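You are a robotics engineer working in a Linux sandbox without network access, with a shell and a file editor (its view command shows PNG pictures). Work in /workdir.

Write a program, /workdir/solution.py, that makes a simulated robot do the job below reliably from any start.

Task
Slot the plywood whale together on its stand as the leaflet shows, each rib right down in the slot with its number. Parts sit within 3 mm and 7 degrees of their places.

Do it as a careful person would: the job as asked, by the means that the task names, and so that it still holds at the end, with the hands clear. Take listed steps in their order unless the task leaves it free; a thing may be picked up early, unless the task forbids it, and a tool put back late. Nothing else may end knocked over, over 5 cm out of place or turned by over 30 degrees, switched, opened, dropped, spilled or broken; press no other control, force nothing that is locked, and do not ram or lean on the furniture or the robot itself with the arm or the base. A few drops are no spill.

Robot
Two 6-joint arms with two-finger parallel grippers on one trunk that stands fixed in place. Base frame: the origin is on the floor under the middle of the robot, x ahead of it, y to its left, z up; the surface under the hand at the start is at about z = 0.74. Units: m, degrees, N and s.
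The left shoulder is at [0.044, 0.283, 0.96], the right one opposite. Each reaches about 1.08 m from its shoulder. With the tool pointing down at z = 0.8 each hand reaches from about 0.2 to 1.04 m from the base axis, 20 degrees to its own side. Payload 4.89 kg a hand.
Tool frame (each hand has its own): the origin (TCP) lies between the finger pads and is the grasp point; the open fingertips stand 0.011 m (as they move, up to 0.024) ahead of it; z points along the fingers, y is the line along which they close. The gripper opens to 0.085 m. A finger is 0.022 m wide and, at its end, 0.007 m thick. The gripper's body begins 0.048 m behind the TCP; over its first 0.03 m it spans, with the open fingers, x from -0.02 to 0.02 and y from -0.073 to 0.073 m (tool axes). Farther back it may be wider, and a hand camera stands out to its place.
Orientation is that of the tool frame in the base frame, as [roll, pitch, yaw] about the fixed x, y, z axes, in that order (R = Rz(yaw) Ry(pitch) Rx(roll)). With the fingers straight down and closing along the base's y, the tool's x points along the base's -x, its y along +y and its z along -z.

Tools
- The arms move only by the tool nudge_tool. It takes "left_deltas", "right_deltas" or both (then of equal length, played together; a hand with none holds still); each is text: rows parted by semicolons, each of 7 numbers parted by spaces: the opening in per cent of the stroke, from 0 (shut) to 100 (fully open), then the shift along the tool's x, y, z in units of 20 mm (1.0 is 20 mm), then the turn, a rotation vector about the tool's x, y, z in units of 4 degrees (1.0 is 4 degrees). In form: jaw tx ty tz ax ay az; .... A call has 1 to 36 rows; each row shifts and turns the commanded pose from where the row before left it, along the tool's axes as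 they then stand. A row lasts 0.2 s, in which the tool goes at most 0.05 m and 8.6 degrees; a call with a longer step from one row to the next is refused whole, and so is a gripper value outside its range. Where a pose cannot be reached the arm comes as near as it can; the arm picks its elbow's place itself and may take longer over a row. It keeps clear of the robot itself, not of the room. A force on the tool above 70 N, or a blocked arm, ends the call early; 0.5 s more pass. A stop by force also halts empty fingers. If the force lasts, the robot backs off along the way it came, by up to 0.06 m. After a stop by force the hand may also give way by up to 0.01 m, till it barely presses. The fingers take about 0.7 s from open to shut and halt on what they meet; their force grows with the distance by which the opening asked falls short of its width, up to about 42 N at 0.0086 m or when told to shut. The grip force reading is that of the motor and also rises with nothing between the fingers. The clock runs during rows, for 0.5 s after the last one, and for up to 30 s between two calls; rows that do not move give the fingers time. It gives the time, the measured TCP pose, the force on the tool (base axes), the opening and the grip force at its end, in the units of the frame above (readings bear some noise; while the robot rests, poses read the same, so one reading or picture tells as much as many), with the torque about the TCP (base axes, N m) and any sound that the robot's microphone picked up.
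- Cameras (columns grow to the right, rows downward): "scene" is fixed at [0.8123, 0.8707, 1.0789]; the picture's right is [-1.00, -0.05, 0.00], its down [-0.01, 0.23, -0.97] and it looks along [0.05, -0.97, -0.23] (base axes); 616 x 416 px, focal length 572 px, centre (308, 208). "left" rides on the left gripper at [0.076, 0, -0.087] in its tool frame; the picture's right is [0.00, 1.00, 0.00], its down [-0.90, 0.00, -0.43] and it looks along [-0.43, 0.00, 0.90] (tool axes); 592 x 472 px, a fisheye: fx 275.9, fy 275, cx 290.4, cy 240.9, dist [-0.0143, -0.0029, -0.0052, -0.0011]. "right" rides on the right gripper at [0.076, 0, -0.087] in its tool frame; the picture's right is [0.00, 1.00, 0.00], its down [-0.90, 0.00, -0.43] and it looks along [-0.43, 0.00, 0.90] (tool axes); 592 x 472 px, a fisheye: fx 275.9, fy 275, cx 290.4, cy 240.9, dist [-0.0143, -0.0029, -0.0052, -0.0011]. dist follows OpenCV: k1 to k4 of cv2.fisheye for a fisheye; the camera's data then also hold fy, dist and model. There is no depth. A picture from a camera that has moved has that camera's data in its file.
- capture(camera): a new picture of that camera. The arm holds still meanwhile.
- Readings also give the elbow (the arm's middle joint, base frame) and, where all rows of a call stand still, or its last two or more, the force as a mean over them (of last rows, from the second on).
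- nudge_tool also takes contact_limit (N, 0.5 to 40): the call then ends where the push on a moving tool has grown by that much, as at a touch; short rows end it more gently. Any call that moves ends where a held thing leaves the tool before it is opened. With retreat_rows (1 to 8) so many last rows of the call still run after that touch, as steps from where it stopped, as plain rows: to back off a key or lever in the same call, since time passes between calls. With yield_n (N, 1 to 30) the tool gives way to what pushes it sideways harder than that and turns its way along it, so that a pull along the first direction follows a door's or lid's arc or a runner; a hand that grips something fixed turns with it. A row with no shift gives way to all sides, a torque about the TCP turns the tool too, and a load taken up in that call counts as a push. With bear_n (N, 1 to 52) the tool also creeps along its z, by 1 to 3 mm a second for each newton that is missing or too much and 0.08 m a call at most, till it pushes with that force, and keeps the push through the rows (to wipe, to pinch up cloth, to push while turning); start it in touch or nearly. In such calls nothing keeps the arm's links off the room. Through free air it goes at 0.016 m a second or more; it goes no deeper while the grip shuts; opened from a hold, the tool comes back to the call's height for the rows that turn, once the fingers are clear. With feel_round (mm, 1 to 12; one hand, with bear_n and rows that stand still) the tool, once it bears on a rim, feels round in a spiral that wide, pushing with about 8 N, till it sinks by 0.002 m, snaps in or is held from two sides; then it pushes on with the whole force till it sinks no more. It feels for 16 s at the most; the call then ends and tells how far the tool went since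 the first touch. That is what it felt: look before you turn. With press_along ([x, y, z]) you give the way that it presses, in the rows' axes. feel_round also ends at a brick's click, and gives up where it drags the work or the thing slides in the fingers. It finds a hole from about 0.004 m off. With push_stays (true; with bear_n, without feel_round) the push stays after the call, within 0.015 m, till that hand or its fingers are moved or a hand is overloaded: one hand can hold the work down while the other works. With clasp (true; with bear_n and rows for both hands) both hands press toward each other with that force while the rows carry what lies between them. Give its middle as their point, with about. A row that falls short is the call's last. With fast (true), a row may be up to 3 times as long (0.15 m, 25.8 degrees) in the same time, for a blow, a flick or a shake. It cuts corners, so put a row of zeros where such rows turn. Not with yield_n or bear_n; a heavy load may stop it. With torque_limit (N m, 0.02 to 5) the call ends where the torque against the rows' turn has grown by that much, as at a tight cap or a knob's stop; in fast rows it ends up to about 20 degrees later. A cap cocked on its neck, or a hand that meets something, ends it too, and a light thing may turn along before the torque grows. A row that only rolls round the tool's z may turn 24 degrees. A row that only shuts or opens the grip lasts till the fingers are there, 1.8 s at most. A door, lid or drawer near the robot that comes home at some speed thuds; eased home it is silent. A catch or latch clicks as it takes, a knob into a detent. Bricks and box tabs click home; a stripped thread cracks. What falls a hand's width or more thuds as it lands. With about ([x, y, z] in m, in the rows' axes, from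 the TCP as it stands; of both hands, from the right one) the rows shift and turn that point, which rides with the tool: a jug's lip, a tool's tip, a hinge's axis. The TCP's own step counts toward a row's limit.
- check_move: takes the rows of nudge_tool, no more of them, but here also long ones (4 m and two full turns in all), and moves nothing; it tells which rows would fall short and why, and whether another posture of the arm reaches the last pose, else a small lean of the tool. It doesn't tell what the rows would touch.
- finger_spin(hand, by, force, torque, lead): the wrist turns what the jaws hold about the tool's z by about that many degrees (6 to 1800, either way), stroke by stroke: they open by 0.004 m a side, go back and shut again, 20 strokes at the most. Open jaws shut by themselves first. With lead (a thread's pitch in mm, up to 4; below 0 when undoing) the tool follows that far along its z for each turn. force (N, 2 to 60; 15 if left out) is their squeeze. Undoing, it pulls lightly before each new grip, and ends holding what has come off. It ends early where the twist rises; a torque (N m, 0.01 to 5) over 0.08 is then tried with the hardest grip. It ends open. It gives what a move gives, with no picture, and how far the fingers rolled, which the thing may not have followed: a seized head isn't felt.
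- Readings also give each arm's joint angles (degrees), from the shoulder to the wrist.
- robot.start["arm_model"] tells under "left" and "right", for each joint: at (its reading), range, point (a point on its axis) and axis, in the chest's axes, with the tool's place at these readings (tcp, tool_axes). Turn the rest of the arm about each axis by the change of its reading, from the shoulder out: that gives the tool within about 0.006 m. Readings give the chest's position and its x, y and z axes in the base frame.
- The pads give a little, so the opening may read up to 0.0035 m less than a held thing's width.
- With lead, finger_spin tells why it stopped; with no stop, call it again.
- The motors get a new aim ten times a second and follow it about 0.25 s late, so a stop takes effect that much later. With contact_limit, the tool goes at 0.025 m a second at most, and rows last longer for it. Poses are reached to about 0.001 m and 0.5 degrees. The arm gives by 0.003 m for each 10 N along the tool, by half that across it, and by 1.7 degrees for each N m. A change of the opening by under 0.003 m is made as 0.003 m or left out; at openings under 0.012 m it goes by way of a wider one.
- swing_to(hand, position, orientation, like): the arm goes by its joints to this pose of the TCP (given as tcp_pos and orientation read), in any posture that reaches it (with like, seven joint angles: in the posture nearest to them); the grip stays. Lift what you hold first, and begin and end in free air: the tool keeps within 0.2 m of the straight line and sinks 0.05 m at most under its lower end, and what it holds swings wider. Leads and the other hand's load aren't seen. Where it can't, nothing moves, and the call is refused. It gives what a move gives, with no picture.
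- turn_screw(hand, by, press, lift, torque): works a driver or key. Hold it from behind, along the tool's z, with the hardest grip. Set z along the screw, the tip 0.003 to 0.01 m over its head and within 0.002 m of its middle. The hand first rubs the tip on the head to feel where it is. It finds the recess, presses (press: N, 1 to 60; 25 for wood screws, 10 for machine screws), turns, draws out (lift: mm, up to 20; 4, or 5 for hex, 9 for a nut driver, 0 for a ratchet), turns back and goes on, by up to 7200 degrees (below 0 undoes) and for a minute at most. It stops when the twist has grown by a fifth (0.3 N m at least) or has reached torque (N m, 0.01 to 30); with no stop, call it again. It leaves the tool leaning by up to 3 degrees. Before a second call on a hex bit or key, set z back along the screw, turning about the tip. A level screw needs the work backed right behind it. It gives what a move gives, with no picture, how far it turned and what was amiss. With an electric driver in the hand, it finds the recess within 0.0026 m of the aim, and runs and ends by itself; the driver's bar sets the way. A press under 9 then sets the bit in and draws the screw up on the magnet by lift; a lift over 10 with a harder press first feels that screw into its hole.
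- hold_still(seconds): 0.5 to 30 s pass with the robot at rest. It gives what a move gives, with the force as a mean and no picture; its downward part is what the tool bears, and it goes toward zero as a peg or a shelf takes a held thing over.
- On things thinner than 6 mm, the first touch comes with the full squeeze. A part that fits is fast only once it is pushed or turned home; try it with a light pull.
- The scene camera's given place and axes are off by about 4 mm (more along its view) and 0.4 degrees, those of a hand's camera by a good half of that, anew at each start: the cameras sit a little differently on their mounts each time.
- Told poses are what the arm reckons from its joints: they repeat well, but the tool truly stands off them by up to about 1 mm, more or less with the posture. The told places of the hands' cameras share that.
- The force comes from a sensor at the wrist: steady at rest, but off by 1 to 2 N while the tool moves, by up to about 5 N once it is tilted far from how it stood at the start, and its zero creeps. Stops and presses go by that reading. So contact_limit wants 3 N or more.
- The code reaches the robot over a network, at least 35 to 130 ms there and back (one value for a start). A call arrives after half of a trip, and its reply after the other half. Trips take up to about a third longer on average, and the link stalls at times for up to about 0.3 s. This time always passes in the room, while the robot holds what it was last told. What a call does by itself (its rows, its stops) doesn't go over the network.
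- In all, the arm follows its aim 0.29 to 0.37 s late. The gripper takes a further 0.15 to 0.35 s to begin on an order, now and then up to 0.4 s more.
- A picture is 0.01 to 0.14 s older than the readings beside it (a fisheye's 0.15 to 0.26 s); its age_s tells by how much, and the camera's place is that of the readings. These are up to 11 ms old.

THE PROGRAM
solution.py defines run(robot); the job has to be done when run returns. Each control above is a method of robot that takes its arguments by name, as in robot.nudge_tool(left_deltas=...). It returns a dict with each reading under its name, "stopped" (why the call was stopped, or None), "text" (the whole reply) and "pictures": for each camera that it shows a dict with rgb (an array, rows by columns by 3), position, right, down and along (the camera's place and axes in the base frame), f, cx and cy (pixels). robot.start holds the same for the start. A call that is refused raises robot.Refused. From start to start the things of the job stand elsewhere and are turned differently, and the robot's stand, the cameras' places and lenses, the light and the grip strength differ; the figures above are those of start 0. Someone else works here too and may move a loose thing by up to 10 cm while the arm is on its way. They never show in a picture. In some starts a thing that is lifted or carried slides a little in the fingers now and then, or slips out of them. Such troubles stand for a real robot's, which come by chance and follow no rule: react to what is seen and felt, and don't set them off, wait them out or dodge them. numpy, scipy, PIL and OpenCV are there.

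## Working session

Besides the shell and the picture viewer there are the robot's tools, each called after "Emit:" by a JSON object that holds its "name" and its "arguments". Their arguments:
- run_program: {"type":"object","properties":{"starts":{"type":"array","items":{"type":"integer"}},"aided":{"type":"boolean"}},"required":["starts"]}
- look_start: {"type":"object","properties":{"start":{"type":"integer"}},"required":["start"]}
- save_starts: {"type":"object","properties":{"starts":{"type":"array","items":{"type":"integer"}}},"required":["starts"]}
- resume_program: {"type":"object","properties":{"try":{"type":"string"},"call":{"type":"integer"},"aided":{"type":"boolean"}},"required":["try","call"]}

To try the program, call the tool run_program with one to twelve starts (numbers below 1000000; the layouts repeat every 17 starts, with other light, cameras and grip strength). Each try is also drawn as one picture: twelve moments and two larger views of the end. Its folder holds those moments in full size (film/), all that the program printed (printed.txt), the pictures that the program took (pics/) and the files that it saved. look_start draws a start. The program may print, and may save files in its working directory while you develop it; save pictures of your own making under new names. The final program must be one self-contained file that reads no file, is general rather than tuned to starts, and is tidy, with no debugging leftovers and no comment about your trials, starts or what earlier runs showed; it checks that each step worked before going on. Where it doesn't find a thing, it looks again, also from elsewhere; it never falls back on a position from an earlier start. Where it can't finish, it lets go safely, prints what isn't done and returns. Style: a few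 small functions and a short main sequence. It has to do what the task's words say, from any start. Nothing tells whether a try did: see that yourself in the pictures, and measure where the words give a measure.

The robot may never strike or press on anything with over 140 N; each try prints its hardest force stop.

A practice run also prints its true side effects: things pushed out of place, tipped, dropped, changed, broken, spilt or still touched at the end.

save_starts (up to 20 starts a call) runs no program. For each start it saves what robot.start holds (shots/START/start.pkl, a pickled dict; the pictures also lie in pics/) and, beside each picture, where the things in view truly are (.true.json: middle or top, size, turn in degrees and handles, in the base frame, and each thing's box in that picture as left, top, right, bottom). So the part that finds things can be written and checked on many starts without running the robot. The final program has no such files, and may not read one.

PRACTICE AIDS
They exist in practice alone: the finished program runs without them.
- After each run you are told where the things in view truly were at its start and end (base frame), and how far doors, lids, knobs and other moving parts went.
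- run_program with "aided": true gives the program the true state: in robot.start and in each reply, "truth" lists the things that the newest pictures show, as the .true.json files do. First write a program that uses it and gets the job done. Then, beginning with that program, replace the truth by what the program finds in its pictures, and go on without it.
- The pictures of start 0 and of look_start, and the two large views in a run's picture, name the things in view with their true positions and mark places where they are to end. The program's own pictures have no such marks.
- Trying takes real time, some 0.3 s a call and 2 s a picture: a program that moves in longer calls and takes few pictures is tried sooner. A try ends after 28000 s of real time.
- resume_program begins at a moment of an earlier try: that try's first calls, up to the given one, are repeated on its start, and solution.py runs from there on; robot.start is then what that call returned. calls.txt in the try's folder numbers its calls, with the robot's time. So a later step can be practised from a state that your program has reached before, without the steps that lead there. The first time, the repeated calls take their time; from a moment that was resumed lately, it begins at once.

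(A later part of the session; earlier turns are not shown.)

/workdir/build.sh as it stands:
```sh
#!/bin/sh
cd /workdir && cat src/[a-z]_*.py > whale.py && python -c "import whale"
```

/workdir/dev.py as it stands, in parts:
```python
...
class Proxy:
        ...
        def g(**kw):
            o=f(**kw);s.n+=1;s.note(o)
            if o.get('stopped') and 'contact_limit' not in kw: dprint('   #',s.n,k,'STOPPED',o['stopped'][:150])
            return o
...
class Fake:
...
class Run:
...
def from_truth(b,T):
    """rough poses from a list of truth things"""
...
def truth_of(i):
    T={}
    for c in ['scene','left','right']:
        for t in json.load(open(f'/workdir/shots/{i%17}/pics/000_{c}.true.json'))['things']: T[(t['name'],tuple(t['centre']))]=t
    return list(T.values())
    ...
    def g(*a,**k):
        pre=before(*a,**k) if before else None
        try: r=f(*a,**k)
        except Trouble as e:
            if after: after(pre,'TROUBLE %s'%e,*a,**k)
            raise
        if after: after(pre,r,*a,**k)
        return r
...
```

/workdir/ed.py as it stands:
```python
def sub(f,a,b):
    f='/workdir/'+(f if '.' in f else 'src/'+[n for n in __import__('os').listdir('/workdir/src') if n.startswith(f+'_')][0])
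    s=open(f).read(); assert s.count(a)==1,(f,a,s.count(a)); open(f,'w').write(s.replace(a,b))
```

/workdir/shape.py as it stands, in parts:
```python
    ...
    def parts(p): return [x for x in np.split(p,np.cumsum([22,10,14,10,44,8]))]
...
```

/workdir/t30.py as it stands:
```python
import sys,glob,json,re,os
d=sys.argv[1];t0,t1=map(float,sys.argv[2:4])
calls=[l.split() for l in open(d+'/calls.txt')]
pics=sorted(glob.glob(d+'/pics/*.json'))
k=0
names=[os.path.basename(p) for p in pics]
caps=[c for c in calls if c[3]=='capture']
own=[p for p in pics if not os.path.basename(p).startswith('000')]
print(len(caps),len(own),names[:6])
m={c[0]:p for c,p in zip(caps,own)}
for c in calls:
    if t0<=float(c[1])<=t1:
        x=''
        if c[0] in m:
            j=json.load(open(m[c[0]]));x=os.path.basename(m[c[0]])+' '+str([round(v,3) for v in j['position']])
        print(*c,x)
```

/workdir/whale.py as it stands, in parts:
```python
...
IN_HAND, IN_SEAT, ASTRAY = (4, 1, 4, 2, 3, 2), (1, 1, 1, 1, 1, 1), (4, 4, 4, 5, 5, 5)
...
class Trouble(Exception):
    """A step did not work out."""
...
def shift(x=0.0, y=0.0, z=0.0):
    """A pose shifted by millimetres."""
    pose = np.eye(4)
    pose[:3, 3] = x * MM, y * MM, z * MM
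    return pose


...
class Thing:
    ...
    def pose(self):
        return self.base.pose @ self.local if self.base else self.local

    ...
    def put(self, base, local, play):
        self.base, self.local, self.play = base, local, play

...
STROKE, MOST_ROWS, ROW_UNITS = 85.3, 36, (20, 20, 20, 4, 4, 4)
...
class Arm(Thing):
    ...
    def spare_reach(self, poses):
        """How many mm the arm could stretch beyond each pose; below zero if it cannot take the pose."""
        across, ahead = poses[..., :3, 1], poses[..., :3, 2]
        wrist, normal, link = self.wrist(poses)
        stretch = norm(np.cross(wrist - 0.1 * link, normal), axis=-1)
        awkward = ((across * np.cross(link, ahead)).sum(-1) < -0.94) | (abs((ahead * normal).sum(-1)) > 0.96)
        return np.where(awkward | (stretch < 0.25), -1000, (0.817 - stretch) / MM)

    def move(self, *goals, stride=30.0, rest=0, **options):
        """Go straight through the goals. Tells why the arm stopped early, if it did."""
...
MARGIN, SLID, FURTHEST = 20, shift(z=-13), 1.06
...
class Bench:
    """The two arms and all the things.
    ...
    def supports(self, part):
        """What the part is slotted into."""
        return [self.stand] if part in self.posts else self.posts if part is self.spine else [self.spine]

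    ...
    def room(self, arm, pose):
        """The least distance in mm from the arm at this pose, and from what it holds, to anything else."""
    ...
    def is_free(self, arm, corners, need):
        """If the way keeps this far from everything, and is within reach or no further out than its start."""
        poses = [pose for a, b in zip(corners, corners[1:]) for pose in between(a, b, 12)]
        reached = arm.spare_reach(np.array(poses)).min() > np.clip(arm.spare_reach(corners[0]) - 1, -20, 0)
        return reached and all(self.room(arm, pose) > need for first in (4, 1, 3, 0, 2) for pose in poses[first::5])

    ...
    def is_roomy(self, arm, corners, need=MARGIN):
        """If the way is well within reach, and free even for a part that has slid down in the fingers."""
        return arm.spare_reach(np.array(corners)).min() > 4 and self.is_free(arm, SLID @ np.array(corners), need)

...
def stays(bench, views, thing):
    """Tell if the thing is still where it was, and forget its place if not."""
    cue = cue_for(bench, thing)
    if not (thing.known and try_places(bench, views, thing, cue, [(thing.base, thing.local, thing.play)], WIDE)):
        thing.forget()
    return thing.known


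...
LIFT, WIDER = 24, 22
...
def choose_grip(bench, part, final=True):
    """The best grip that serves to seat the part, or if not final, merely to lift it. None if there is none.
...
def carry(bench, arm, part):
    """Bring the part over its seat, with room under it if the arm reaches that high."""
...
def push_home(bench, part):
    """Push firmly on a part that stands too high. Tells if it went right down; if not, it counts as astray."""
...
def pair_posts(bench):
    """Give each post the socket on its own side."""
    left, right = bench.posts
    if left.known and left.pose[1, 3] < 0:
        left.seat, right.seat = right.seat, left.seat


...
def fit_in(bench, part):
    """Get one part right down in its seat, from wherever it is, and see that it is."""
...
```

View /workdir/runs/063_start237/film.png

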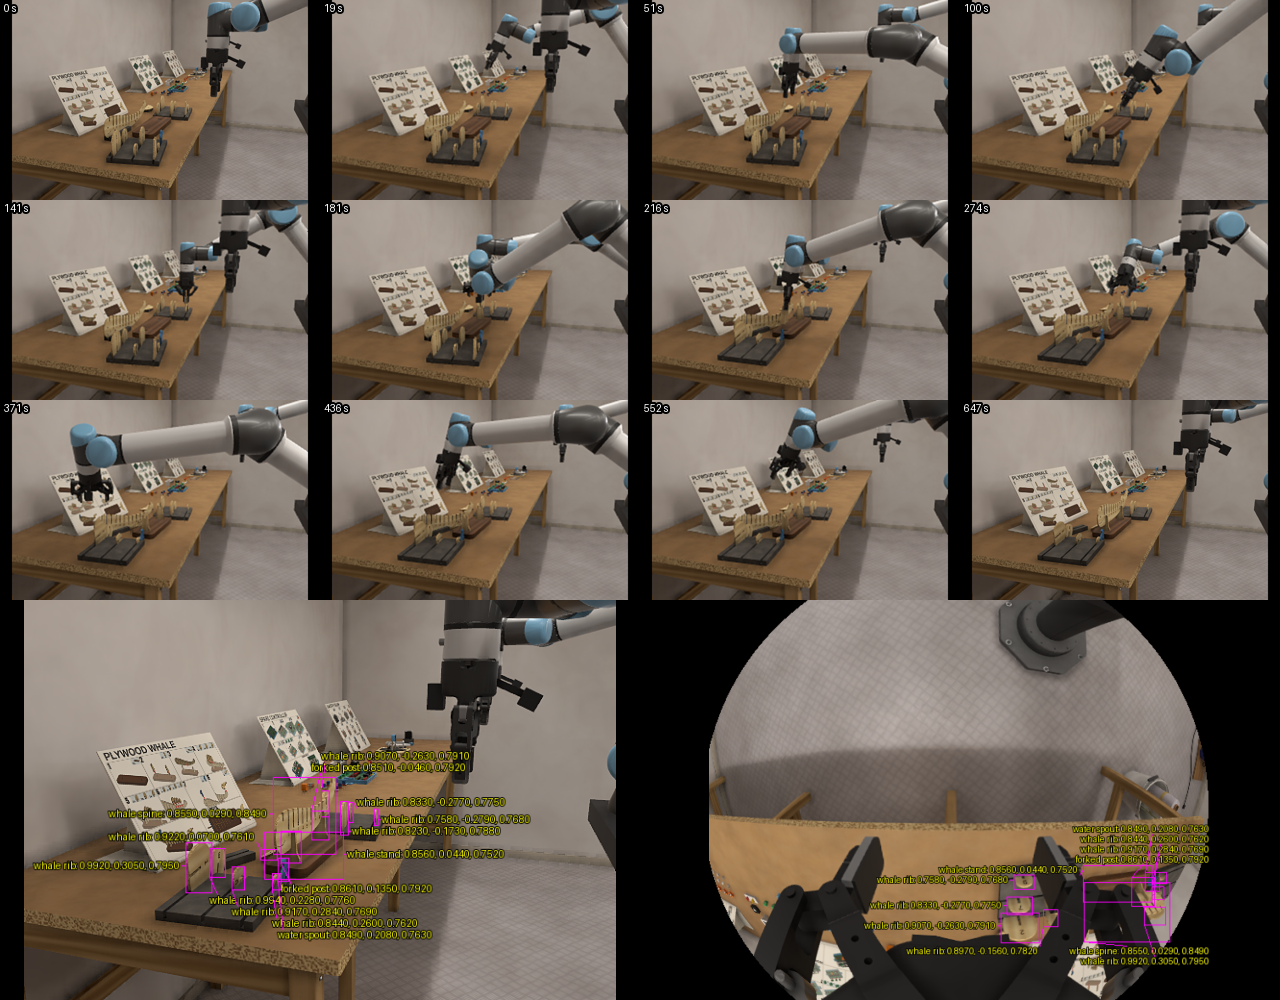

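View /workdir/runs/063_start248/film.png

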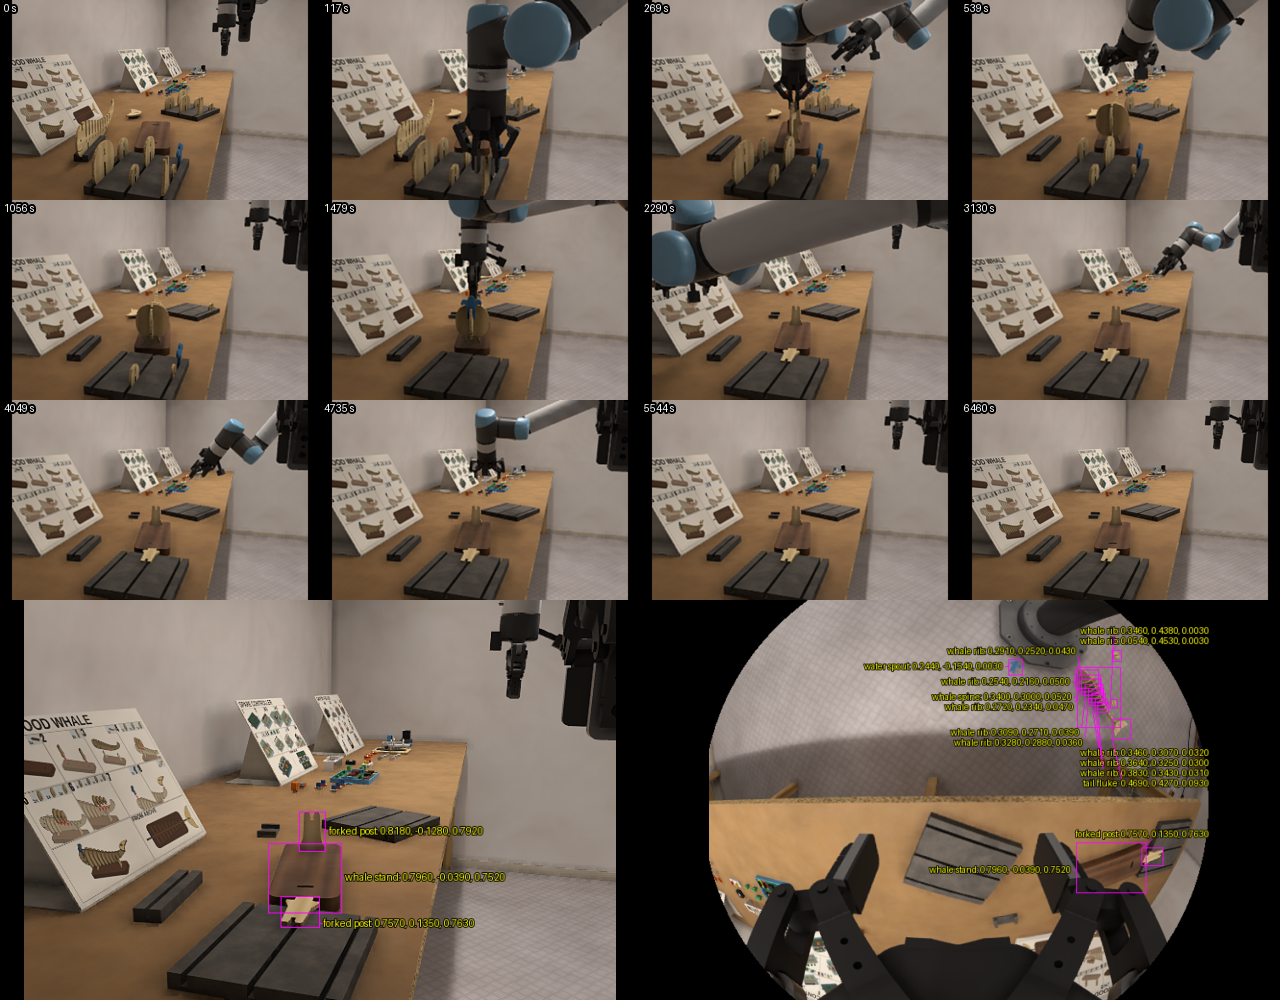

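```bash
cd /workdir && python t30.py runs/063_start248 1470 1790 | cut -c1-80 | awk '{printf "%s | ", $0} NR%3==0{print ""}'; echo; python t30.py runs/063_start237 175 225 | cut -c1-80 | awk '{printf "%s | ", $0} NR%3==0{print ""}'
```

```text
1091 1091 ['000_left.json', '000_right.json', '000_scene.json', '003_left.json', | 607 1474.2 s nudge_tool  | 608 1476.1 s nudge_tool  | 
609 1478.0 s nudge_tool  | 610 1479.3 s nudge_tool  | 611 1480.4 s nudge_tool  | 
612 1482.9 s nudge_tool  | 613 1484.4 s nudge_tool  | 614 1485.9 s nudge_tool  | 
615 1487.4 s nudge_tool  | 616 1488.9 s nudge_tool  | 617 1490.4 s nudge_tool  | 
618 1491.9 s nudge_tool  | 619 1495.8 s nudge_tool  | 620 1498.3 s nudge_tool  | 
621 1499.6 s nudge_tool  | 622 1500.9 s nudge_tool  | 623 1502.2 s nudge_tool  | 
624 1503.1 s nudge_tool  | 625 1505.7 s nudge_tool  | 626 1507.5 s nudge_tool  | 
627 1509.7 s nudge_tool  | 628 1513.6 s nudge_tool  | 629 1513.7 s capture 1246_right.json [0.93, -0.063, 0.956] | 
630 1513.8 s capture 1248_right.json [0.848, 0.086, 0.934] | 631 1520.5 s nudge_tool  | 632 1525.2 s nudge_tool  | 
633 1527.1 s nudge_tool  | 634 1529.0 s nudge_tool  | 635 1531.6 s nudge_tool  | 
636 1533.5 s nudge_tool  | 637 1534.8 s nudge_tool  | 638 1536.1 s nudge_tool  | 
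639 1537.4 s nudge_tool  | 640 1539.4 s nudge_tool  | 641 1541.4 s nudge_tool  | 
642 1542.4 s nudge_tool  | 643 1544.7 s nudge_tool  | 644 1546.8 s nudge_tool  | 
645 1550.8 s nudge_tool  | 646 1550.9 s capture 1251_left.json [0.952, 0.261, 0.931] | 647 1555.4 s nudge_tool  | 
648 1555.5 s capture 1254_left.json [0.917, 0.064, 0.956] | 649 1560.5 s nudge_tool  | 650 1563.3 s nudge_tool  | 
651 1563.5 s capture 1257_right.json [0.935, -0.297, 0.949] | 652 1566.7 s nudge_tool  | 653 1566.9 s capture 1259_right.json [0.976, -0.328, 0.965] | 
654 1571.5 s nudge_tool  | 655 1574.7 s nudge_tool  | 656 1574.9 s capture 1261_right.json [0.917, -0.152, 0.949] | 
657 1578.1 s nudge_tool  | 658 1578.3 s capture 1263_right.json [0.577, -0.457, 0.991] | 659 1585.3 s nudge_tool  | 
660 1585.4 s capture 1265_right.json [0.783, -0.301, 1.103] | 661 1588.1 s nudge_tool  | 662 1588.2 s capture 1267_right.json [0.618, -0.064, 1.019] | 
663 1593.4 s nudge_tool  | 664 1596.0 s nudge_tool  | 665 1597.9 s nudge_tool  | 
666 1599.2 s nudge_tool  | 667 1600.6 s nudge_tool  | 668 1601.9 s nudge_tool  | 
669 1603.2 s nudge_tool  | 670 1604.5 s nudge_tool  | 671 1605.8 s nudge_tool  | 
672 1607.1 s nudge_tool  | 673 1608.4 s nudge_tool  | 674 1609.7 s nudge_tool  | 
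675 1612.0 s nudge_tool  | 676 1614.6 s nudge_tool  | 677 1616.5 s nudge_tool  | 
678 1617.8 s nudge_tool  | 679 1619.2 s nudge_tool  | 680 1620.5 s nudge_tool  | 
681 1621.8 s nudge_tool  | 682 1622.7 s nudge_tool  | 683 1624.8 s nudge_tool  | 
684 1629.3 s nudge_tool  | 685 1629.4 s capture 1269_right.json [0.582, -0.506, 1.122] | 686 1637.2 s nudge_tool  | 
687 1637.3 s capture 1272_left.json [0.574, 0.457, 0.988] | 688 1643.0 s nudge_tool  | 689 1645.4 s nudge_tool  | 
690 1645.5 s capture 1274_left.json [0.782, 0.303, 1.099] | 691 1661.8 s nudge_tool  | 692 1666.0 s nudge_tool  | 
693 1666.1 s capture 1276_left.json [0.617, 0.064, 1.014] | 694 1669.3 s nudge_tool  | 695 1670.4 s nudge_tool  | 
696 1671.9 s nudge_tool  | 697 1672.8 s nudge_tool  | 698 1676.0 s nudge_tool  | 
699 1677.1 s nudge_tool  | 700 1678.2 s nudge_tool  | 701 1681.6 s nudge_tool  | 
702 1681.8 s capture 1278_left.json [0.58, 0.506, 1.117] | 703 1681.9 s capture 1281_right.json [0.772, -0.215, 0.933] | 704 1684.5 s nudge_tool  | 
705 1688.0 s nudge_tool  | 706 1701.8 s nudge_tool  | 707 1706.3 s nudge_tool  | 
708 1706.5 s capture 1283_right.json [0.738, -0.041, 0.998] | 709 1725.5 s nudge_tool  | 710 1725.6 s capture 1285_right.json [0.638, 0.055, 0.918] | 
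711 1731.9 s nudge_tool  | 712 1732.0 s capture 1288_left.json [0.771, 0.137, 0.929] | 713 1739.1 s nudge_tool  | 
714 1741.5 s nudge_tool  | 715 1741.6 s capture 128_right.json [0.572, -0.195, 1.009] | 716 1744.2 s nudge_tool  | 
717 1744.3 s capture 1290_left.json [0.74, -0.037, 0.994] | 718 1746.9 s nudge_tool  | 719 1747.0 s capture 1292_left.json [0.639, -0.133, 0.912] | 
720 1750.2 s nudge_tool  | 721 1750.3 s capture 1295_right.json [0.546, -0.37, 0.984] | 722 1754.0 s nudge_tool  | 
723 1754.1 s capture 1297_right.json [0.546, -0.478, 0.984] | 724 1756.5 s nudge_tool  | 725 1756.6 s capture 129_left.json [0.81, -0.089, 1.043] | 
726 1761.3 s nudge_tool  | 727 1771.5 s nudge_tool  | 728 1772.8 s nudge_tool  | 
729 1772.9 s capture 1300_left.json [0.552, 0.273, 0.98] | 
123 123 ['000_left.json', '000_right.json', '000_scene.json', '003_left.json', ' | 62 175.2 s nudge_tool  | 63 176.6 s nudge_tool  | 
64 177.5 s nudge_tool  | 65 178.8 s nudge_tool  | 66 180.8 s nudge_tool  | 
67 180.9 s capture 084_left.json [0.794, 0.144, 0.91] | 68 181.0 s capture 085_right.json [0.763, -0.042, 0.966] | 69 189.7 s nudge_tool  | 
70 193.6 s nudge_tool  | 71 193.7 s capture 089_left.json [0.61, 0.359, 0.939] | 72 198.3 s nudge_tool  | 
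73 198.4 s capture 091_left.json [0.744, 0.3, 0.961] | 74 199.7 s nudge_tool  | 75 202.6 s nudge_tool  | 
76 204.1 s nudge_tool  | 77 205.7 s nudge_tool  | 78 216.1 s nudge_tool  | 
79 217.9 s nudge_tool  | 80 223.2 s nudge_tool  | 81 223.3 s capture 101_right.json [0.783, -0.045, 0.909] | 
82 223.4 s capture 102_left.json [0.785, 0.141, 0.973] | 
```

```bash
cd /workdir && sed -i "s#pics=sorted(glob.glob(d+'/pics/\*.json'))#pics=sorted(glob.glob(d+'/pics/*.json'),key=lambda p:int(os.path.basename(p).split('_')[0]))#" t30.py && python t30.py runs/063_start248 1500 1800 | grep capture | cut -c1-80 | tee /tmp/l248; python - <<'E'
import cv2,numpy as np
L=[l.split() for l in open('/tmp/l248')][:24]
def tile(f,t):
    i=np.ascontiguousarray(cv2.resize(cv2.imread(f)[::-1,::-1],(330,263)));cv2.putText(i,t,(3,14),0,.5,(0,255,255),1);return i
ims=[tile('/workdir/runs/063_start248/pics/'+l[4].replace('json','png'),l[0]+' '+l[1]+' '+l[4][:-5]) for l in L]
ims+=[ims[0]*0]*(-len(ims)%6)
cv2.imwrite('/workdir/v/a.png',np.vstack([np.hstack(ims[k:k+6]) for k in range(0,len(ims),6)]))
d='/workdir/runs/063_start237/'
a=[cv2.imread(d+'pics/'+n+'.png')[::-1,::-1] for n in('089_left','091_left','101_right')]
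f=[cv2.resize(cv2.imread(d+'film/'+n),(888,555)) for n in('05_181s.png','06_216s.png')]
cv2.imwrite('/workdir/v/b.png',np.vstack([np.hstack(a),np.hstack(f)]))
E
```

```text
629 1513.7 s capture 683_left.json [0.716, -0.031, 1.01]
630 1513.8 s capture 684_right.json [0.769, -0.234, 1.052]
646 1550.9 s capture 700_left.json [0.716, -0.03, 1.009]
648 1555.5 s capture 702_right.json [0.821, -0.422, 1.054]
651 1563.5 s capture 706_left.json [0.63, 0.202, 1.044]
653 1566.9 s capture 708_left.json [0.595, -0.043, 1.066]
656 1574.9 s capture 711_right.json [0.63, -0.312, 1.043]
658 1578.3 s capture 713_right.json [0.594, -0.068, 1.066]
660 1585.4 s capture 715_left.json [0.594, 0.136, 1.01]
662 1588.2 s capture 717_right.json [0.572, -0.195, 1.01]
685 1629.4 s capture 740_left.json [0.527, -0.015, 1.01]
687 1637.3 s capture 742_right.json [0.621, -0.25, 1.01]
690 1645.5 s capture 746_right.json [0.602, -0.105, 1.102]
693 1666.1 s capture 749_left.json [0.765, 0.101, 1.013]
702 1681.8 s capture 758_right.json [0.574, -0.196, 1.01]
703 1681.9 s capture 759_left.json [0.769, 0.073, 1.052]
708 1706.5 s capture 764_left.json [0.598, 0.3, 1.087]
710 1725.6 s capture 766_left.json [0.772, 0.135, 1.089]
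712 1732.0 s capture 769_left.json [0.682, -0.016, 1.096]
715 1741.6 s capture 772_right.json [0.535, -0.299, 1.044]
717 1744.3 s capture 774_right.json [0.767, -0.268, 1.055]
719 1747.0 s capture 776_right.json [0.651, -0.121, 1.051]
721 1750.3 s capture 778_right.json [0.769, -0.214, 0.928]
723 1754.1 s capture 780_right.json [0.734, -0.039, 0.993]
725 1756.6 s capture 782_right.json [0.633, 0.056, 0.912]
729 1772.9 s capture 786_left.json [0.721, -0.039, 1.033]
732 1796.0 s capture 789_right.json [0.544, -0.37, 0.981]
734 1798.1 s capture 791_right.json [0.545, -0.478, 0.982]
```

View /workdir/v/a.png

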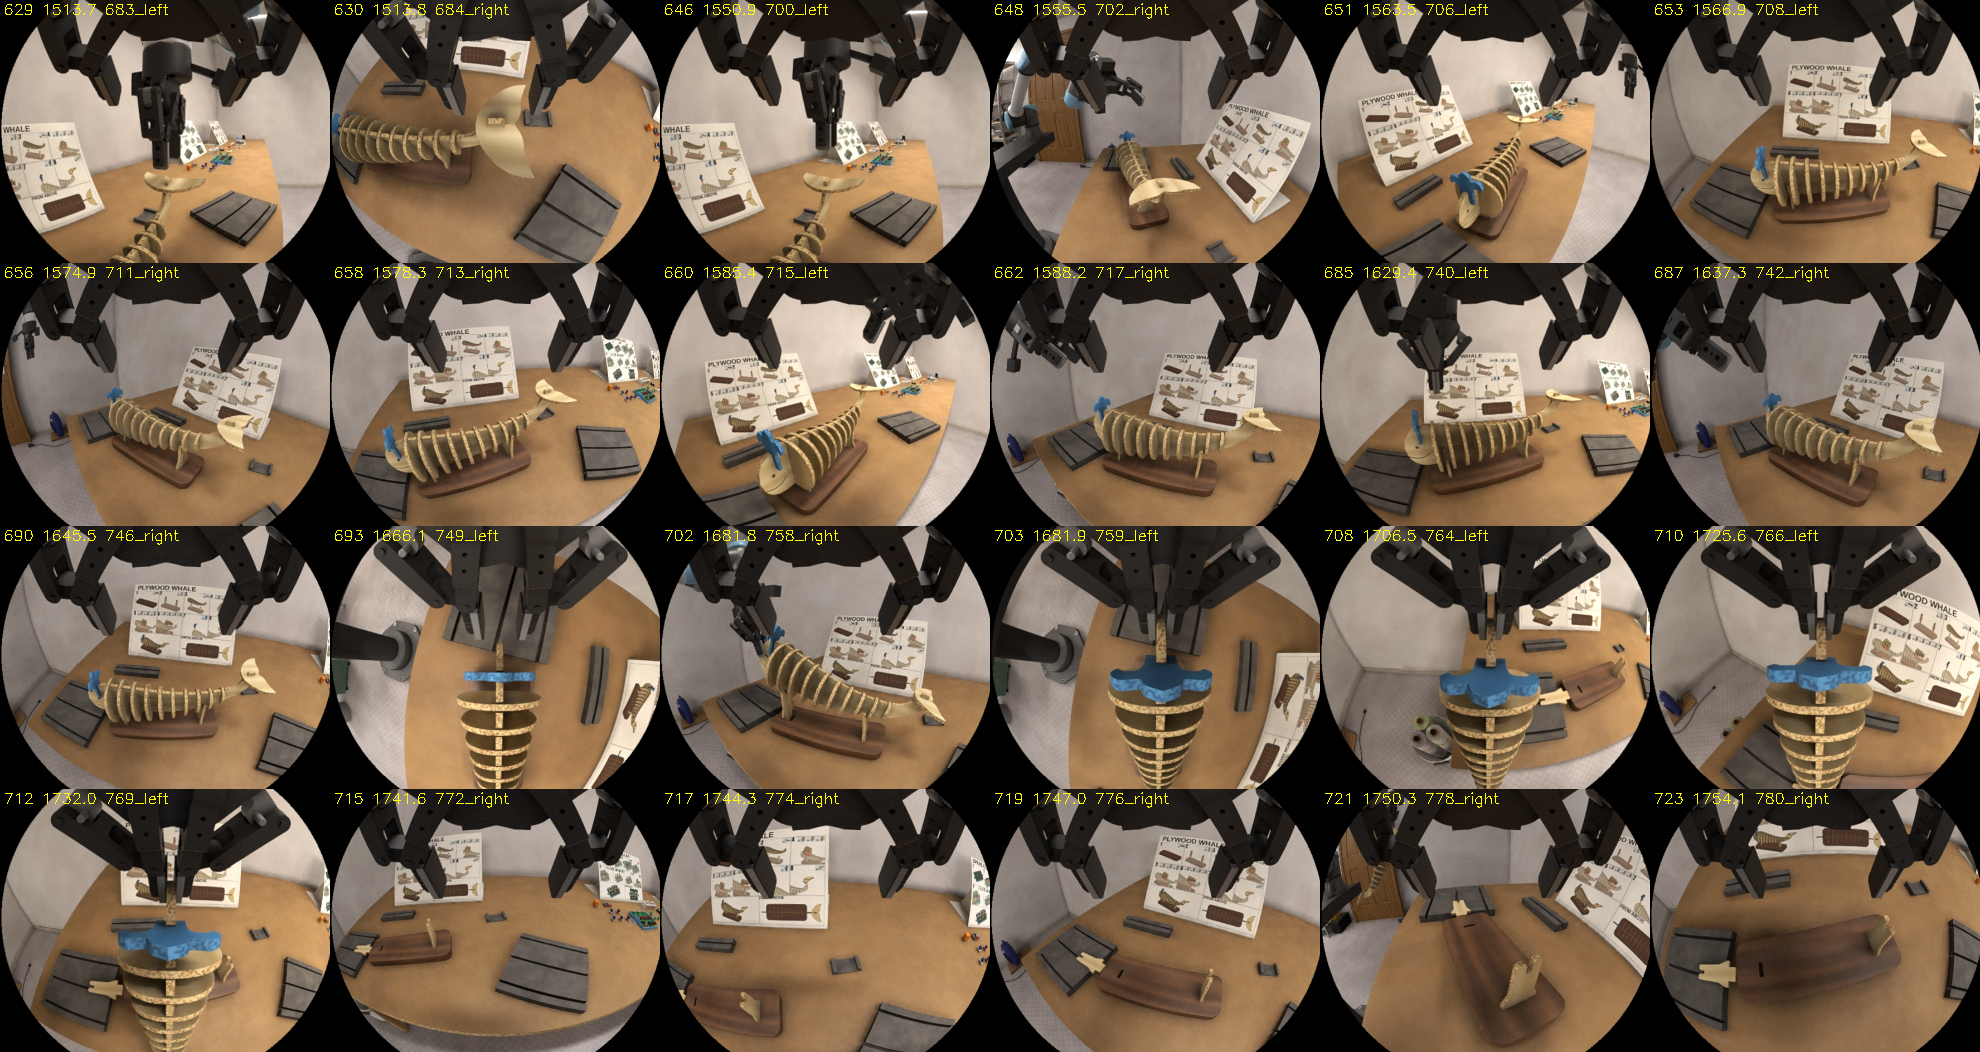

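View /workdir/v/b.png

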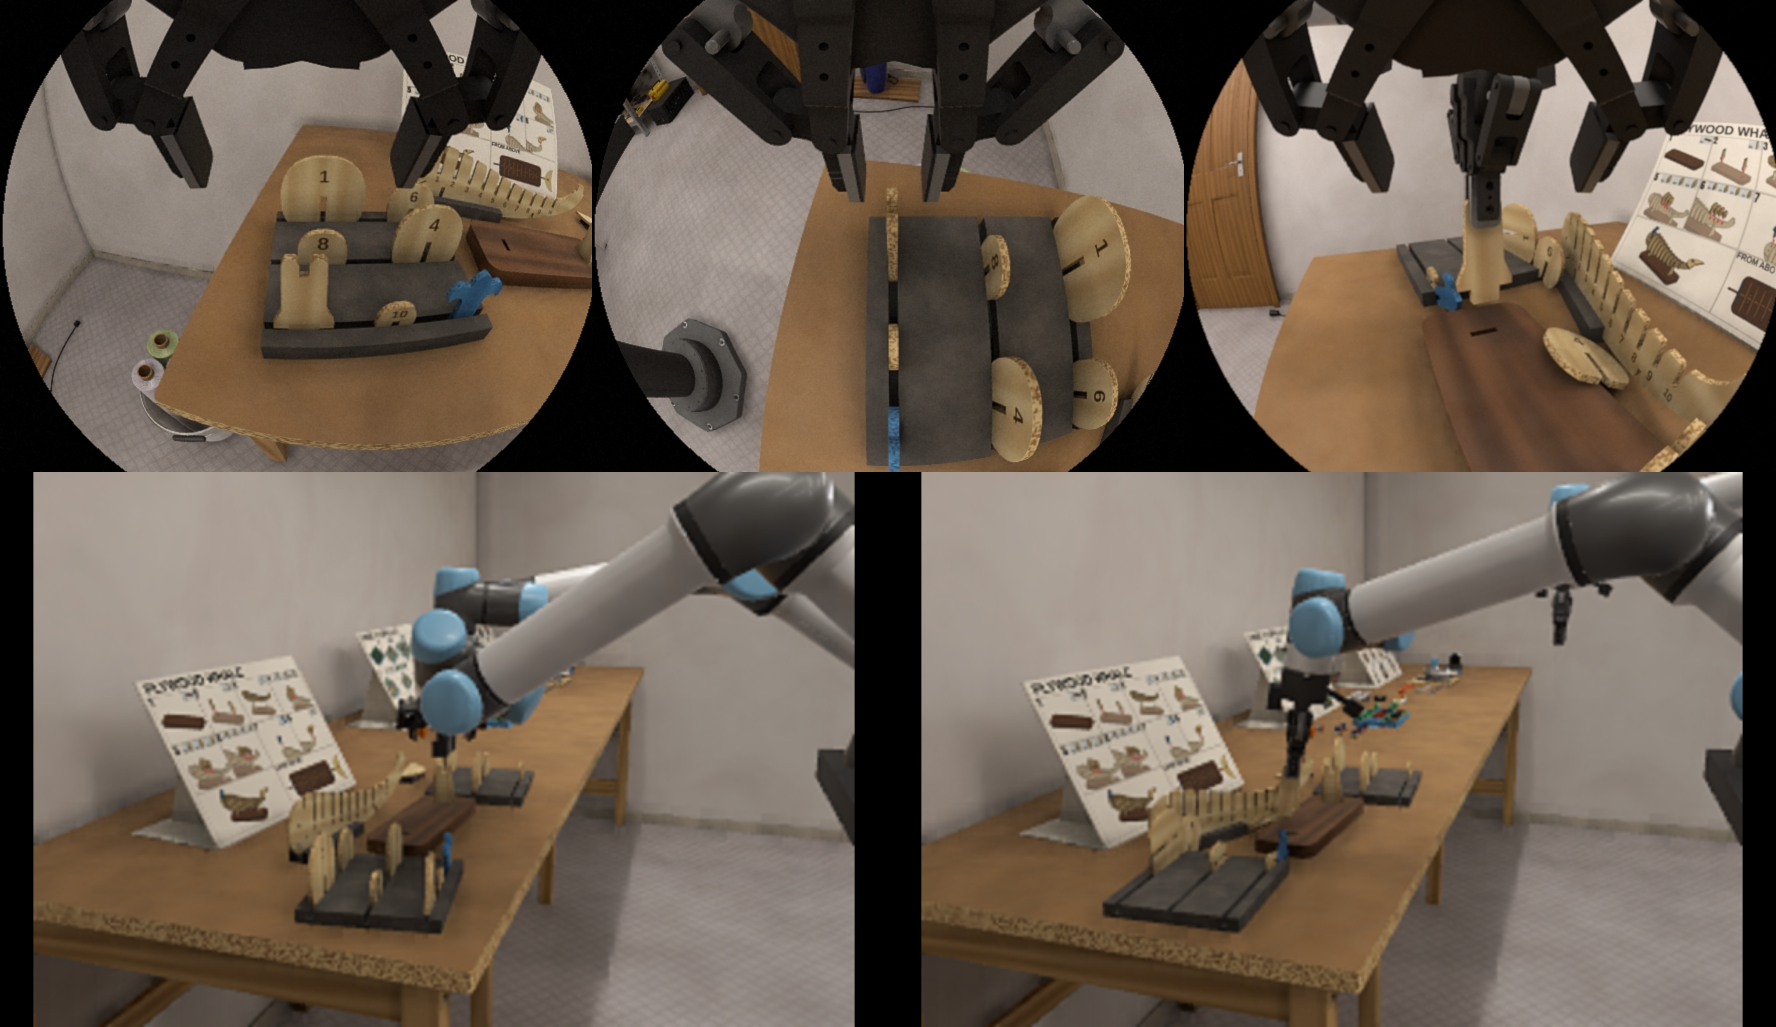

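```bash
cd /workdir && python - <<'E'
from ed import sub
sub('d','''    def load(self, arm):''','''    def bears_others(self, part):
        return any(other.base is other.seat and part in self.supports(other) for other in self.parts)

    def load(self, arm):''')
sub('d','''                return [[first, top] for top in (first, *tops)
                        if self.is_roomy(arm, [top, top]) and self.is_free(arm, [first, top], need)]
''','''                slid_need = min(self.room(arm, SLID @ first) - 2, MARGIN)
                return [[first, top] for top in (first, *tops)
                        if self.is_roomy(arm, [top, top]) and self.is_free(arm, [first, top], need)
                        and self.is_free(arm, [SLID @ first, SLID @ top], slid_need)]
''')
sub('e','''        missing = [part for part in bench.parts if part.base not in bench.arms and not stays(bench, views, part)]
''','''        missing = [part for part in bench.parts if part.base not in bench.arms
                   and (part.base is not part.seat or part.seat.known) and not stays(bench, views, part)]
''')
sub('g','''def pick(bench, part):
    """Take the part from where it stands or lies, or out of the other hand."""
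''','''def lift(bench, arm):
    """Draw the part straight up; where there is reach, so far that it comes clear even if it slides in the fingers."""
    highs = (mm for mm in (50, 42, 34)
             if arm.spare_reach(shift(z=mm) @ arm.aim) > 6 and bench.room(arm, shift(z=mm) @ arm.aim) > 5)
    height = next(highs, LIFT) if bench.room(arm, shift(z=LIFT) @ arm.pose) > -1 else 4
    if arm.move(shift(z=height) @ arm.aim, stride=6):
        raise Trouble("it did not come up")


def pick(bench, part):
    """Take the part from where it stands or lies, or out of the other hand."""
    if bench.bears_others(part):
        raise Trouble("other parts are slotted onto it")
''')
sub('g','''    lift = LIFT if bench.room(arm, shift(z=LIFT) @ arm.pose) > -1 else 4
    if arm.move(shift(z=lift) @ arm.aim, stride=6):
        raise Trouble("it did not come up")
''','''    lift(bench, arm)
''')
sub('g','''def inspect(bench):''','''def settle(bench, part):
    """Push on a part that others are slotted onto. It is not taken out again, since they would come along."""
    local = part.local
    with contextlib.suppress(Trouble):
        if not push_home(bench, part):
            part.put(part.seat, local, IN_SEAT)


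def inspect(bench):''')
sub('g','''            for part in doubtful:
                fit_in(bench, part)
''','''            for part in doubtful:
                is_built_on = part.known and part.base is part.seat and bench.bears_others(part)
                (settle if is_built_on else fit_in)(bench, part)
''')
E
./build.sh && awk 'length>120' whale.py; cat > t37.py <<'E'
from dev import *
b=Bench(Fake());from_truth(b,truth_of(int(sys.argv[1])));pair_posts(b)
def mv(a):
    def f(*g,**k): a.local=a.aim=g[-1];a.way=g
    return f
for a in b.arms: a.move=mv(a)
for p in b.parts[:5]:
    for a in b.arms: a.local=a.aim=a.berth;a.width=a.jaw=STROKE
    if p.name in sys.argv[2:]:
        gr=choose_grip(b,p);arm=gr.arm;arm.local=arm.aim=s=p.pose@gr.take;arm.width=gr.width;p.put(arm,inv(gr.hold),IN_HAND)
        lift(b,arm);h=(arm.pose-s)[2,3]*1e3;t=time.time();carry(b,arm,p)
        print(p.name,'lift %.0f'%h,len(arm.way),'corners %.1fs'%(time.time()-t),[(w@p.local)[:3,3].round(3).tolist() for w in arm.way[:2]],[q.name for q in b.parts if b.bears_others(q)],flush=True)
    p.base,p.local=p.seat,np.eye(4)
E
(timeout 70 python t37.py 237 "post 1" "rib 1" & timeout 70 python t37.py 248 "post 2" spine; wait); cp whale.py solution.py; mkdir -p old/c11c; cp src/* old/c11c/
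```

```text
post 1 lift 50 6 corners 3.6s [[0.746, 0.377, 0.816], [0.826, 0.377, 0.866]] []
post 2 lift 50 6 corners 3.8s [[0.703, -0.363, 0.816], [0.703, -0.363, 0.816]] []
spine lift 50 6 corners 1.9s [[0.97, 0.042, 0.823], [0.93, 0.042, 0.848]] []
rib 1 lift 50 6 corners 5.3s [[0.882, 0.375, 0.843], [0.882, 0.335, 0.868]] ['post 1', 'post 2']
```

Emit:
{"name": "run_program", "arguments": {"starts": [254,265,238,239]}}

```text
start 254: the program ran to its end; ended at 1393 s after 579 calls; force stops 0; side effects: none; picture: runs/064_start254/film.png
truly, at the start (base frame, m): whale stand middle [0.856, 0.044, 0.752], turned -93.0 degrees; forked post middle [0.731, 0.375, 0.788], turned 9.0 degrees; forked post middle [0.75, -0.189, 0.788], turned 5.0 degrees; whale spine middle [0.97, 0.089, 0.798], turned -97.0 degrees; whale rib middle [0.883, 0.375, 0.793], turned 9.0 degrees; whale rib middle [0.907, -0.263, 0.791], turned 5.0 degrees; whale rib middle [0.824, -0.173, 0.788], turned 5.0 degrees; whale rib middle [0.824, 0.264, 0.785], turned 9.0 degrees; whale rib middle [0.898, -0.156, 0.782], turned 5.0 degrees; whale rib middle [0.899, 0.268, 0.778], turned 9.0 degrees; whale rib middle [0.833, -0.277, 0.775], turned 5.0 degrees; whale rib middle [0.808, 0.368, 0.771], turned 9.0 degrees; whale rib middle [0.758, -0.279, 0.768], turned 5.0 degrees; whale rib middle [0.742, 0.303, 0.764], turned 9.0 degrees; water spout middle [0.752, 0.236, 0.779], turned 9.0 degrees; tail fluke middle [0.994, -0.255, 0.757], turned -5.0 degrees
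truly, at the end (base frame, m): whale stand middle [0.856, 0.044, 0.752], turned -93.0 degrees; forked post middle [0.861, 0.135, 0.792], turned -93.0 degrees; forked post middle [0.851, -0.047, 0.792], turned -93.0 degrees; whale spine middle [0.855, 0.028, 0.849], turned -93.0 degrees; whale rib middle [0.862, 0.148, 0.839], turned -93.0 degrees; whale rib middle [0.86, 0.122, 0.838], turned 87.0 degrees; whale rib middle [0.859, 0.096, 0.835], turned -94.0 degrees; whale rib middle [0.858, 0.07, 0.832], turned 87.0 degrees; whale rib middle [0.856, 0.044, 0.829], turned -92.0 degrees; whale rib middle [0.855, 0.018, 0.828], turned 87.0 degrees; whale rib middle [0.853, -0.008, 0.828], turned -92.0 degrees; whale rib middle [0.852, -0.034, 0.831], turned 87.0 degrees; whale rib middle [0.851, -0.06, 0.835], turned 86.0 degrees; whale rib middle [0.849, -0.086, 0.842], turned 87.0 degrees; water spout middle [0.863, 0.176, 0.886], turned -93.0 degrees; tail fluke middle [0.846, -0.149, 0.893], turned -93.0 degrees
The whale is slotted together.

start 265: the program ran to its end; ended at 1355 s after 553 calls; force stops 0; side effects: none; picture: runs/064_start265/film.png
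truly, at the start (base frame, m): whale stand middle [0.798, -0.043, 0.752], turned -76.0 degrees; forked post middle [0.673, 0.287, 0.788], turned 0.0 degrees; forked post middle [0.688, -0.357, 0.788], turned -23.0 degrees; whale spine middle [0.965, 0.023, 0.798], turned -79.0 degrees; whale rib middle [0.823, 0.264, 0.793], turned 0.0 degrees; whale rib middle [0.792, -0.496, 0.791], turned -23.0 degrees; whale rib middle [0.761, -0.377, 0.788], turned -23.0 degrees; whale rib middle [0.748, 0.164, 0.785], turned 0.0 degrees; whale rib middle [0.834, -0.397, 0.782], turned -23.0 degrees; whale rib middle [0.823, 0.156, 0.778], turned 0.0 degrees; whale rib middle [0.72, -0.474, 0.775], turned -23.0 degrees; whale rib middle [0.748, 0.269, 0.771], turned 0.0 degrees; whale rib middle [0.653, -0.44, 0.768], turned -23.0 degrees; whale rib middle [0.673, 0.214, 0.764], turned 0.0 degrees; water spout middle [0.673, 0.147, 0.779], turned 0.0 degrees; tail fluke middle [0.963, -0.292, 0.757], turned 13.0 degrees
truly, at the end (base frame, m): whale stand middle [0.798, -0.043, 0.752], turned -76.0 degrees; forked post middle [0.776, 0.045, 0.792], turned -76.0 degrees; forked post middle [0.82, -0.131, 0.792], turned -76.0 degrees; whale spine middle [0.802, -0.059, 0.849], turned -76.0 degrees; whale rib middle [0.773, 0.058, 0.839], turned -76.0 degrees; whale rib middle [0.779, 0.032, 0.838], turned 104.0 degrees; whale rib middle [0.786, 0.007, 0.835], turned 104.0 degrees; whale rib middle [0.792, -0.018, 0.832], turned 104.0 degrees; whale rib middle [0.798, -0.043, 0.829], turned -76.0 degrees; whale rib middle [0.804, -0.068, 0.828], turned 104.0 degrees; whale rib middle [0.811, -0.094, 0.828], turned -77.0 degrees; whale rib middle [0.817, -0.119, 0.831],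 turned 104.0 degrees; whale rib middle [0.823, -0.144, 0.835], turned -76.0 degrees; whale rib middle [0.829, -0.169, 0.842], turned -76.0 degrees; water spout middle [0.766, 0.085, 0.886], turned -76.0 degrees; tail fluke middle [0.845, -0.231, 0.893], turned -76.0 degrees
The whale is slotted together.

start 238: the program ran to its end; ended at 2670 s after 1014 calls; force stops 0; side effects: none; picture: runs/064_start238/film.png
truly, at the start (base frame, m): whale stand middle [0.818, -0.063, 0.752], turned -94.0 degrees; forked post middle [0.736, 0.323, 0.788], turned -12.0 degrees; forked post middle [0.675, -0.324, 0.788], turned 15.0 degrees; whale spine middle [0.972, 0.002, 0.798], turned -87.0 degrees; whale rib middle [0.878, 0.269, 0.793], turned -12.0 degrees; whale rib middle [0.843, -0.369, 0.791], turned 15.0 degrees; whale rib middle [0.745, -0.295, 0.788], turned 15.0 degrees; whale rib middle [0.783, 0.187, 0.785], turned -12.0 degrees; whale rib middle [0.815, -0.266, 0.782], turned 15.0 degrees; whale rib middle [0.855, 0.163, 0.778], turned -12.0 degrees; whale rib middle [0.772, -0.396, 0.775], turned 15.0 degrees; whale rib middle [0.806, 0.29, 0.771], turned -12.0 degrees; whale rib middle [0.699, -0.411, 0.768], turned 15.0 degrees; whale rib middle [0.721, 0.252, 0.764], turned -12.0 degrees; water spout middle [0.706, 0.186, 0.779], turned -12.0 degrees; tail fluke middle [0.963, -0.313, 0.757], turned -13.0 degrees
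truly, at the end (base frame, m): whale stand middle [0.817, -0.061, 0.752], turned -94.0 degrees; forked post middle [0.824, 0.031, 0.793], turned -94.0 degrees; forked post middle [0.811, -0.151, 0.792], turned -94.0 degrees; whale spine middle [0.817, -0.073, 0.854], turned -94.0 degrees; whale rib middle [0.826, 0.046, 0.839], turned -94.0 degrees; whale rib middle [0.824, 0.02, 0.838], turned -94.0 degrees; whale rib middle [0.821, -0.006, 0.837], turned -94.0 degrees; whale rib middle [0.82, -0.032, 0.835], turned 86.0 degrees; whale rib middle [0.817, -0.058, 0.834], turned -94.0 degrees; whale rib middle [0.816, -0.084, 0.833], turned 86.0 degrees; whale rib middle [0.814, -0.109, 0.835], turned -94.0 degrees; whale rib middle [0.812, -0.135, 0.839], turned 86.0 degrees; whale rib middle [0.81, -0.161, 0.845], turned -94.0 degrees; whale rib middle [0.808, -0.187, 0.852], turned 86.0 degrees; water spout middle [0.828, 0.076, 0.884], turned -94.0 degrees; tail fluke middle [0.804, -0.248, 0.906], turned -94.0 degrees
rib 9: the rib 9 is not where it was
rib 9: the spine is not where it was
rib 9: the rib 9 is not where it was
rib 9: the rib 9 is not where it was
rib 9: the rib 9 is not where it was
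rib 9: the rib 9 is not where it was
Not done: spine

start 239: the program ran to its end; ended at 1361 s after 567 calls; force stops 0; side effects: none; picture: runs/064_start239/film.png
truly, at the start (base frame, m): whale stand middle [0.807, -0.068, 0.752], turned -84.0 degrees; forked post middle [0.683, 0.309, 0.788], turned -3.0 degrees; forked post middle [0.682, -0.389, 0.788], turned 10.0 degrees; whale spine middle [0.909, -0.015, 0.798], turned -90.0 degrees; whale rib middle [0.831, 0.278, 0.793], turned -3.0 degrees; whale rib middle [0.844, -0.451, 0.791], turned 10.0 degrees; whale rib middle [0.754, -0.367, 0.788], turned 10.0 degrees; whale rib middle [0.751, 0.182, 0.785], turned -3.0 degrees; whale rib middle [0.826, -0.345, 0.782], turned 10.0 degrees; whale rib middle [0.826, 0.17, 0.778], turned -3.0 degrees; whale rib middle [0.771, -0.47, 0.775], turned 10.0 degrees; whale rib middle [0.756, 0.287, 0.771], turned -3.0 degrees; whale rib middle [0.697, -0.478, 0.768], turned 10.0 degrees; whale rib middle [0.679, 0.236, 0.764], turned -3.0 degrees; water spout middle [0.675, 0.169, 0.779], turned -3.0 degrees; tail fluke middle [0.957, -0.387, 0.757], turned 0.0 degrees
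truly, at the end (base frame, m): whale stand middle [0.807, -0.066, 0.752], turned -83.0 degrees; forked post middle [0.796, 0.025, 0.792], turned -83.0 degrees; forked post middle [0.817, -0.156, 0.792], turned -83.0 degrees; whale spine middle [0.809, -0.082, 0.849], turned -83.0 degrees; whale rib middle [0.795, 0.037, 0.839], turned -84.0 degrees; whale rib middle [0.798, 0.011, 0.838], turned 97.0 degrees; whale rib middle [0.801, -0.014, 0.835], turned 97.0 degrees; whale rib middle [0.804, -0.04, 0.832], turned 97.0 degrees; whale rib middle [0.807, -0.066, 0.829], turned -83.0 degrees; whale rib middle [0.81, -0.092, 0.828], turned 96.0 degrees; whale rib middle [0.813, -0.118, 0.828], turned -83.0 degrees; whale rib middle [0.816, -0.143, 0.831], turned 96.0 degrees; whale rib middle [0.819, -0.169, 0.835], turned -83.0 degrees; whale rib middle [0.822, -0.195, 0.842], turned -83.0 degrees; water spout middle [0.792, 0.065, 0.886], turned -83.0 degrees; tail fluke middle [0.83, -0.258, 0.893], turned -84.0 degrees
The whale is slotted together.
```

```bash
cd /workdir && cmp solution.py runs/064_start239/solution.py && echo "solution.py is the version last tried"; grep -nE "open\(|pickle|truth|imread|import dev" solution.py
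```

```text
solution.py is the version last tried
```

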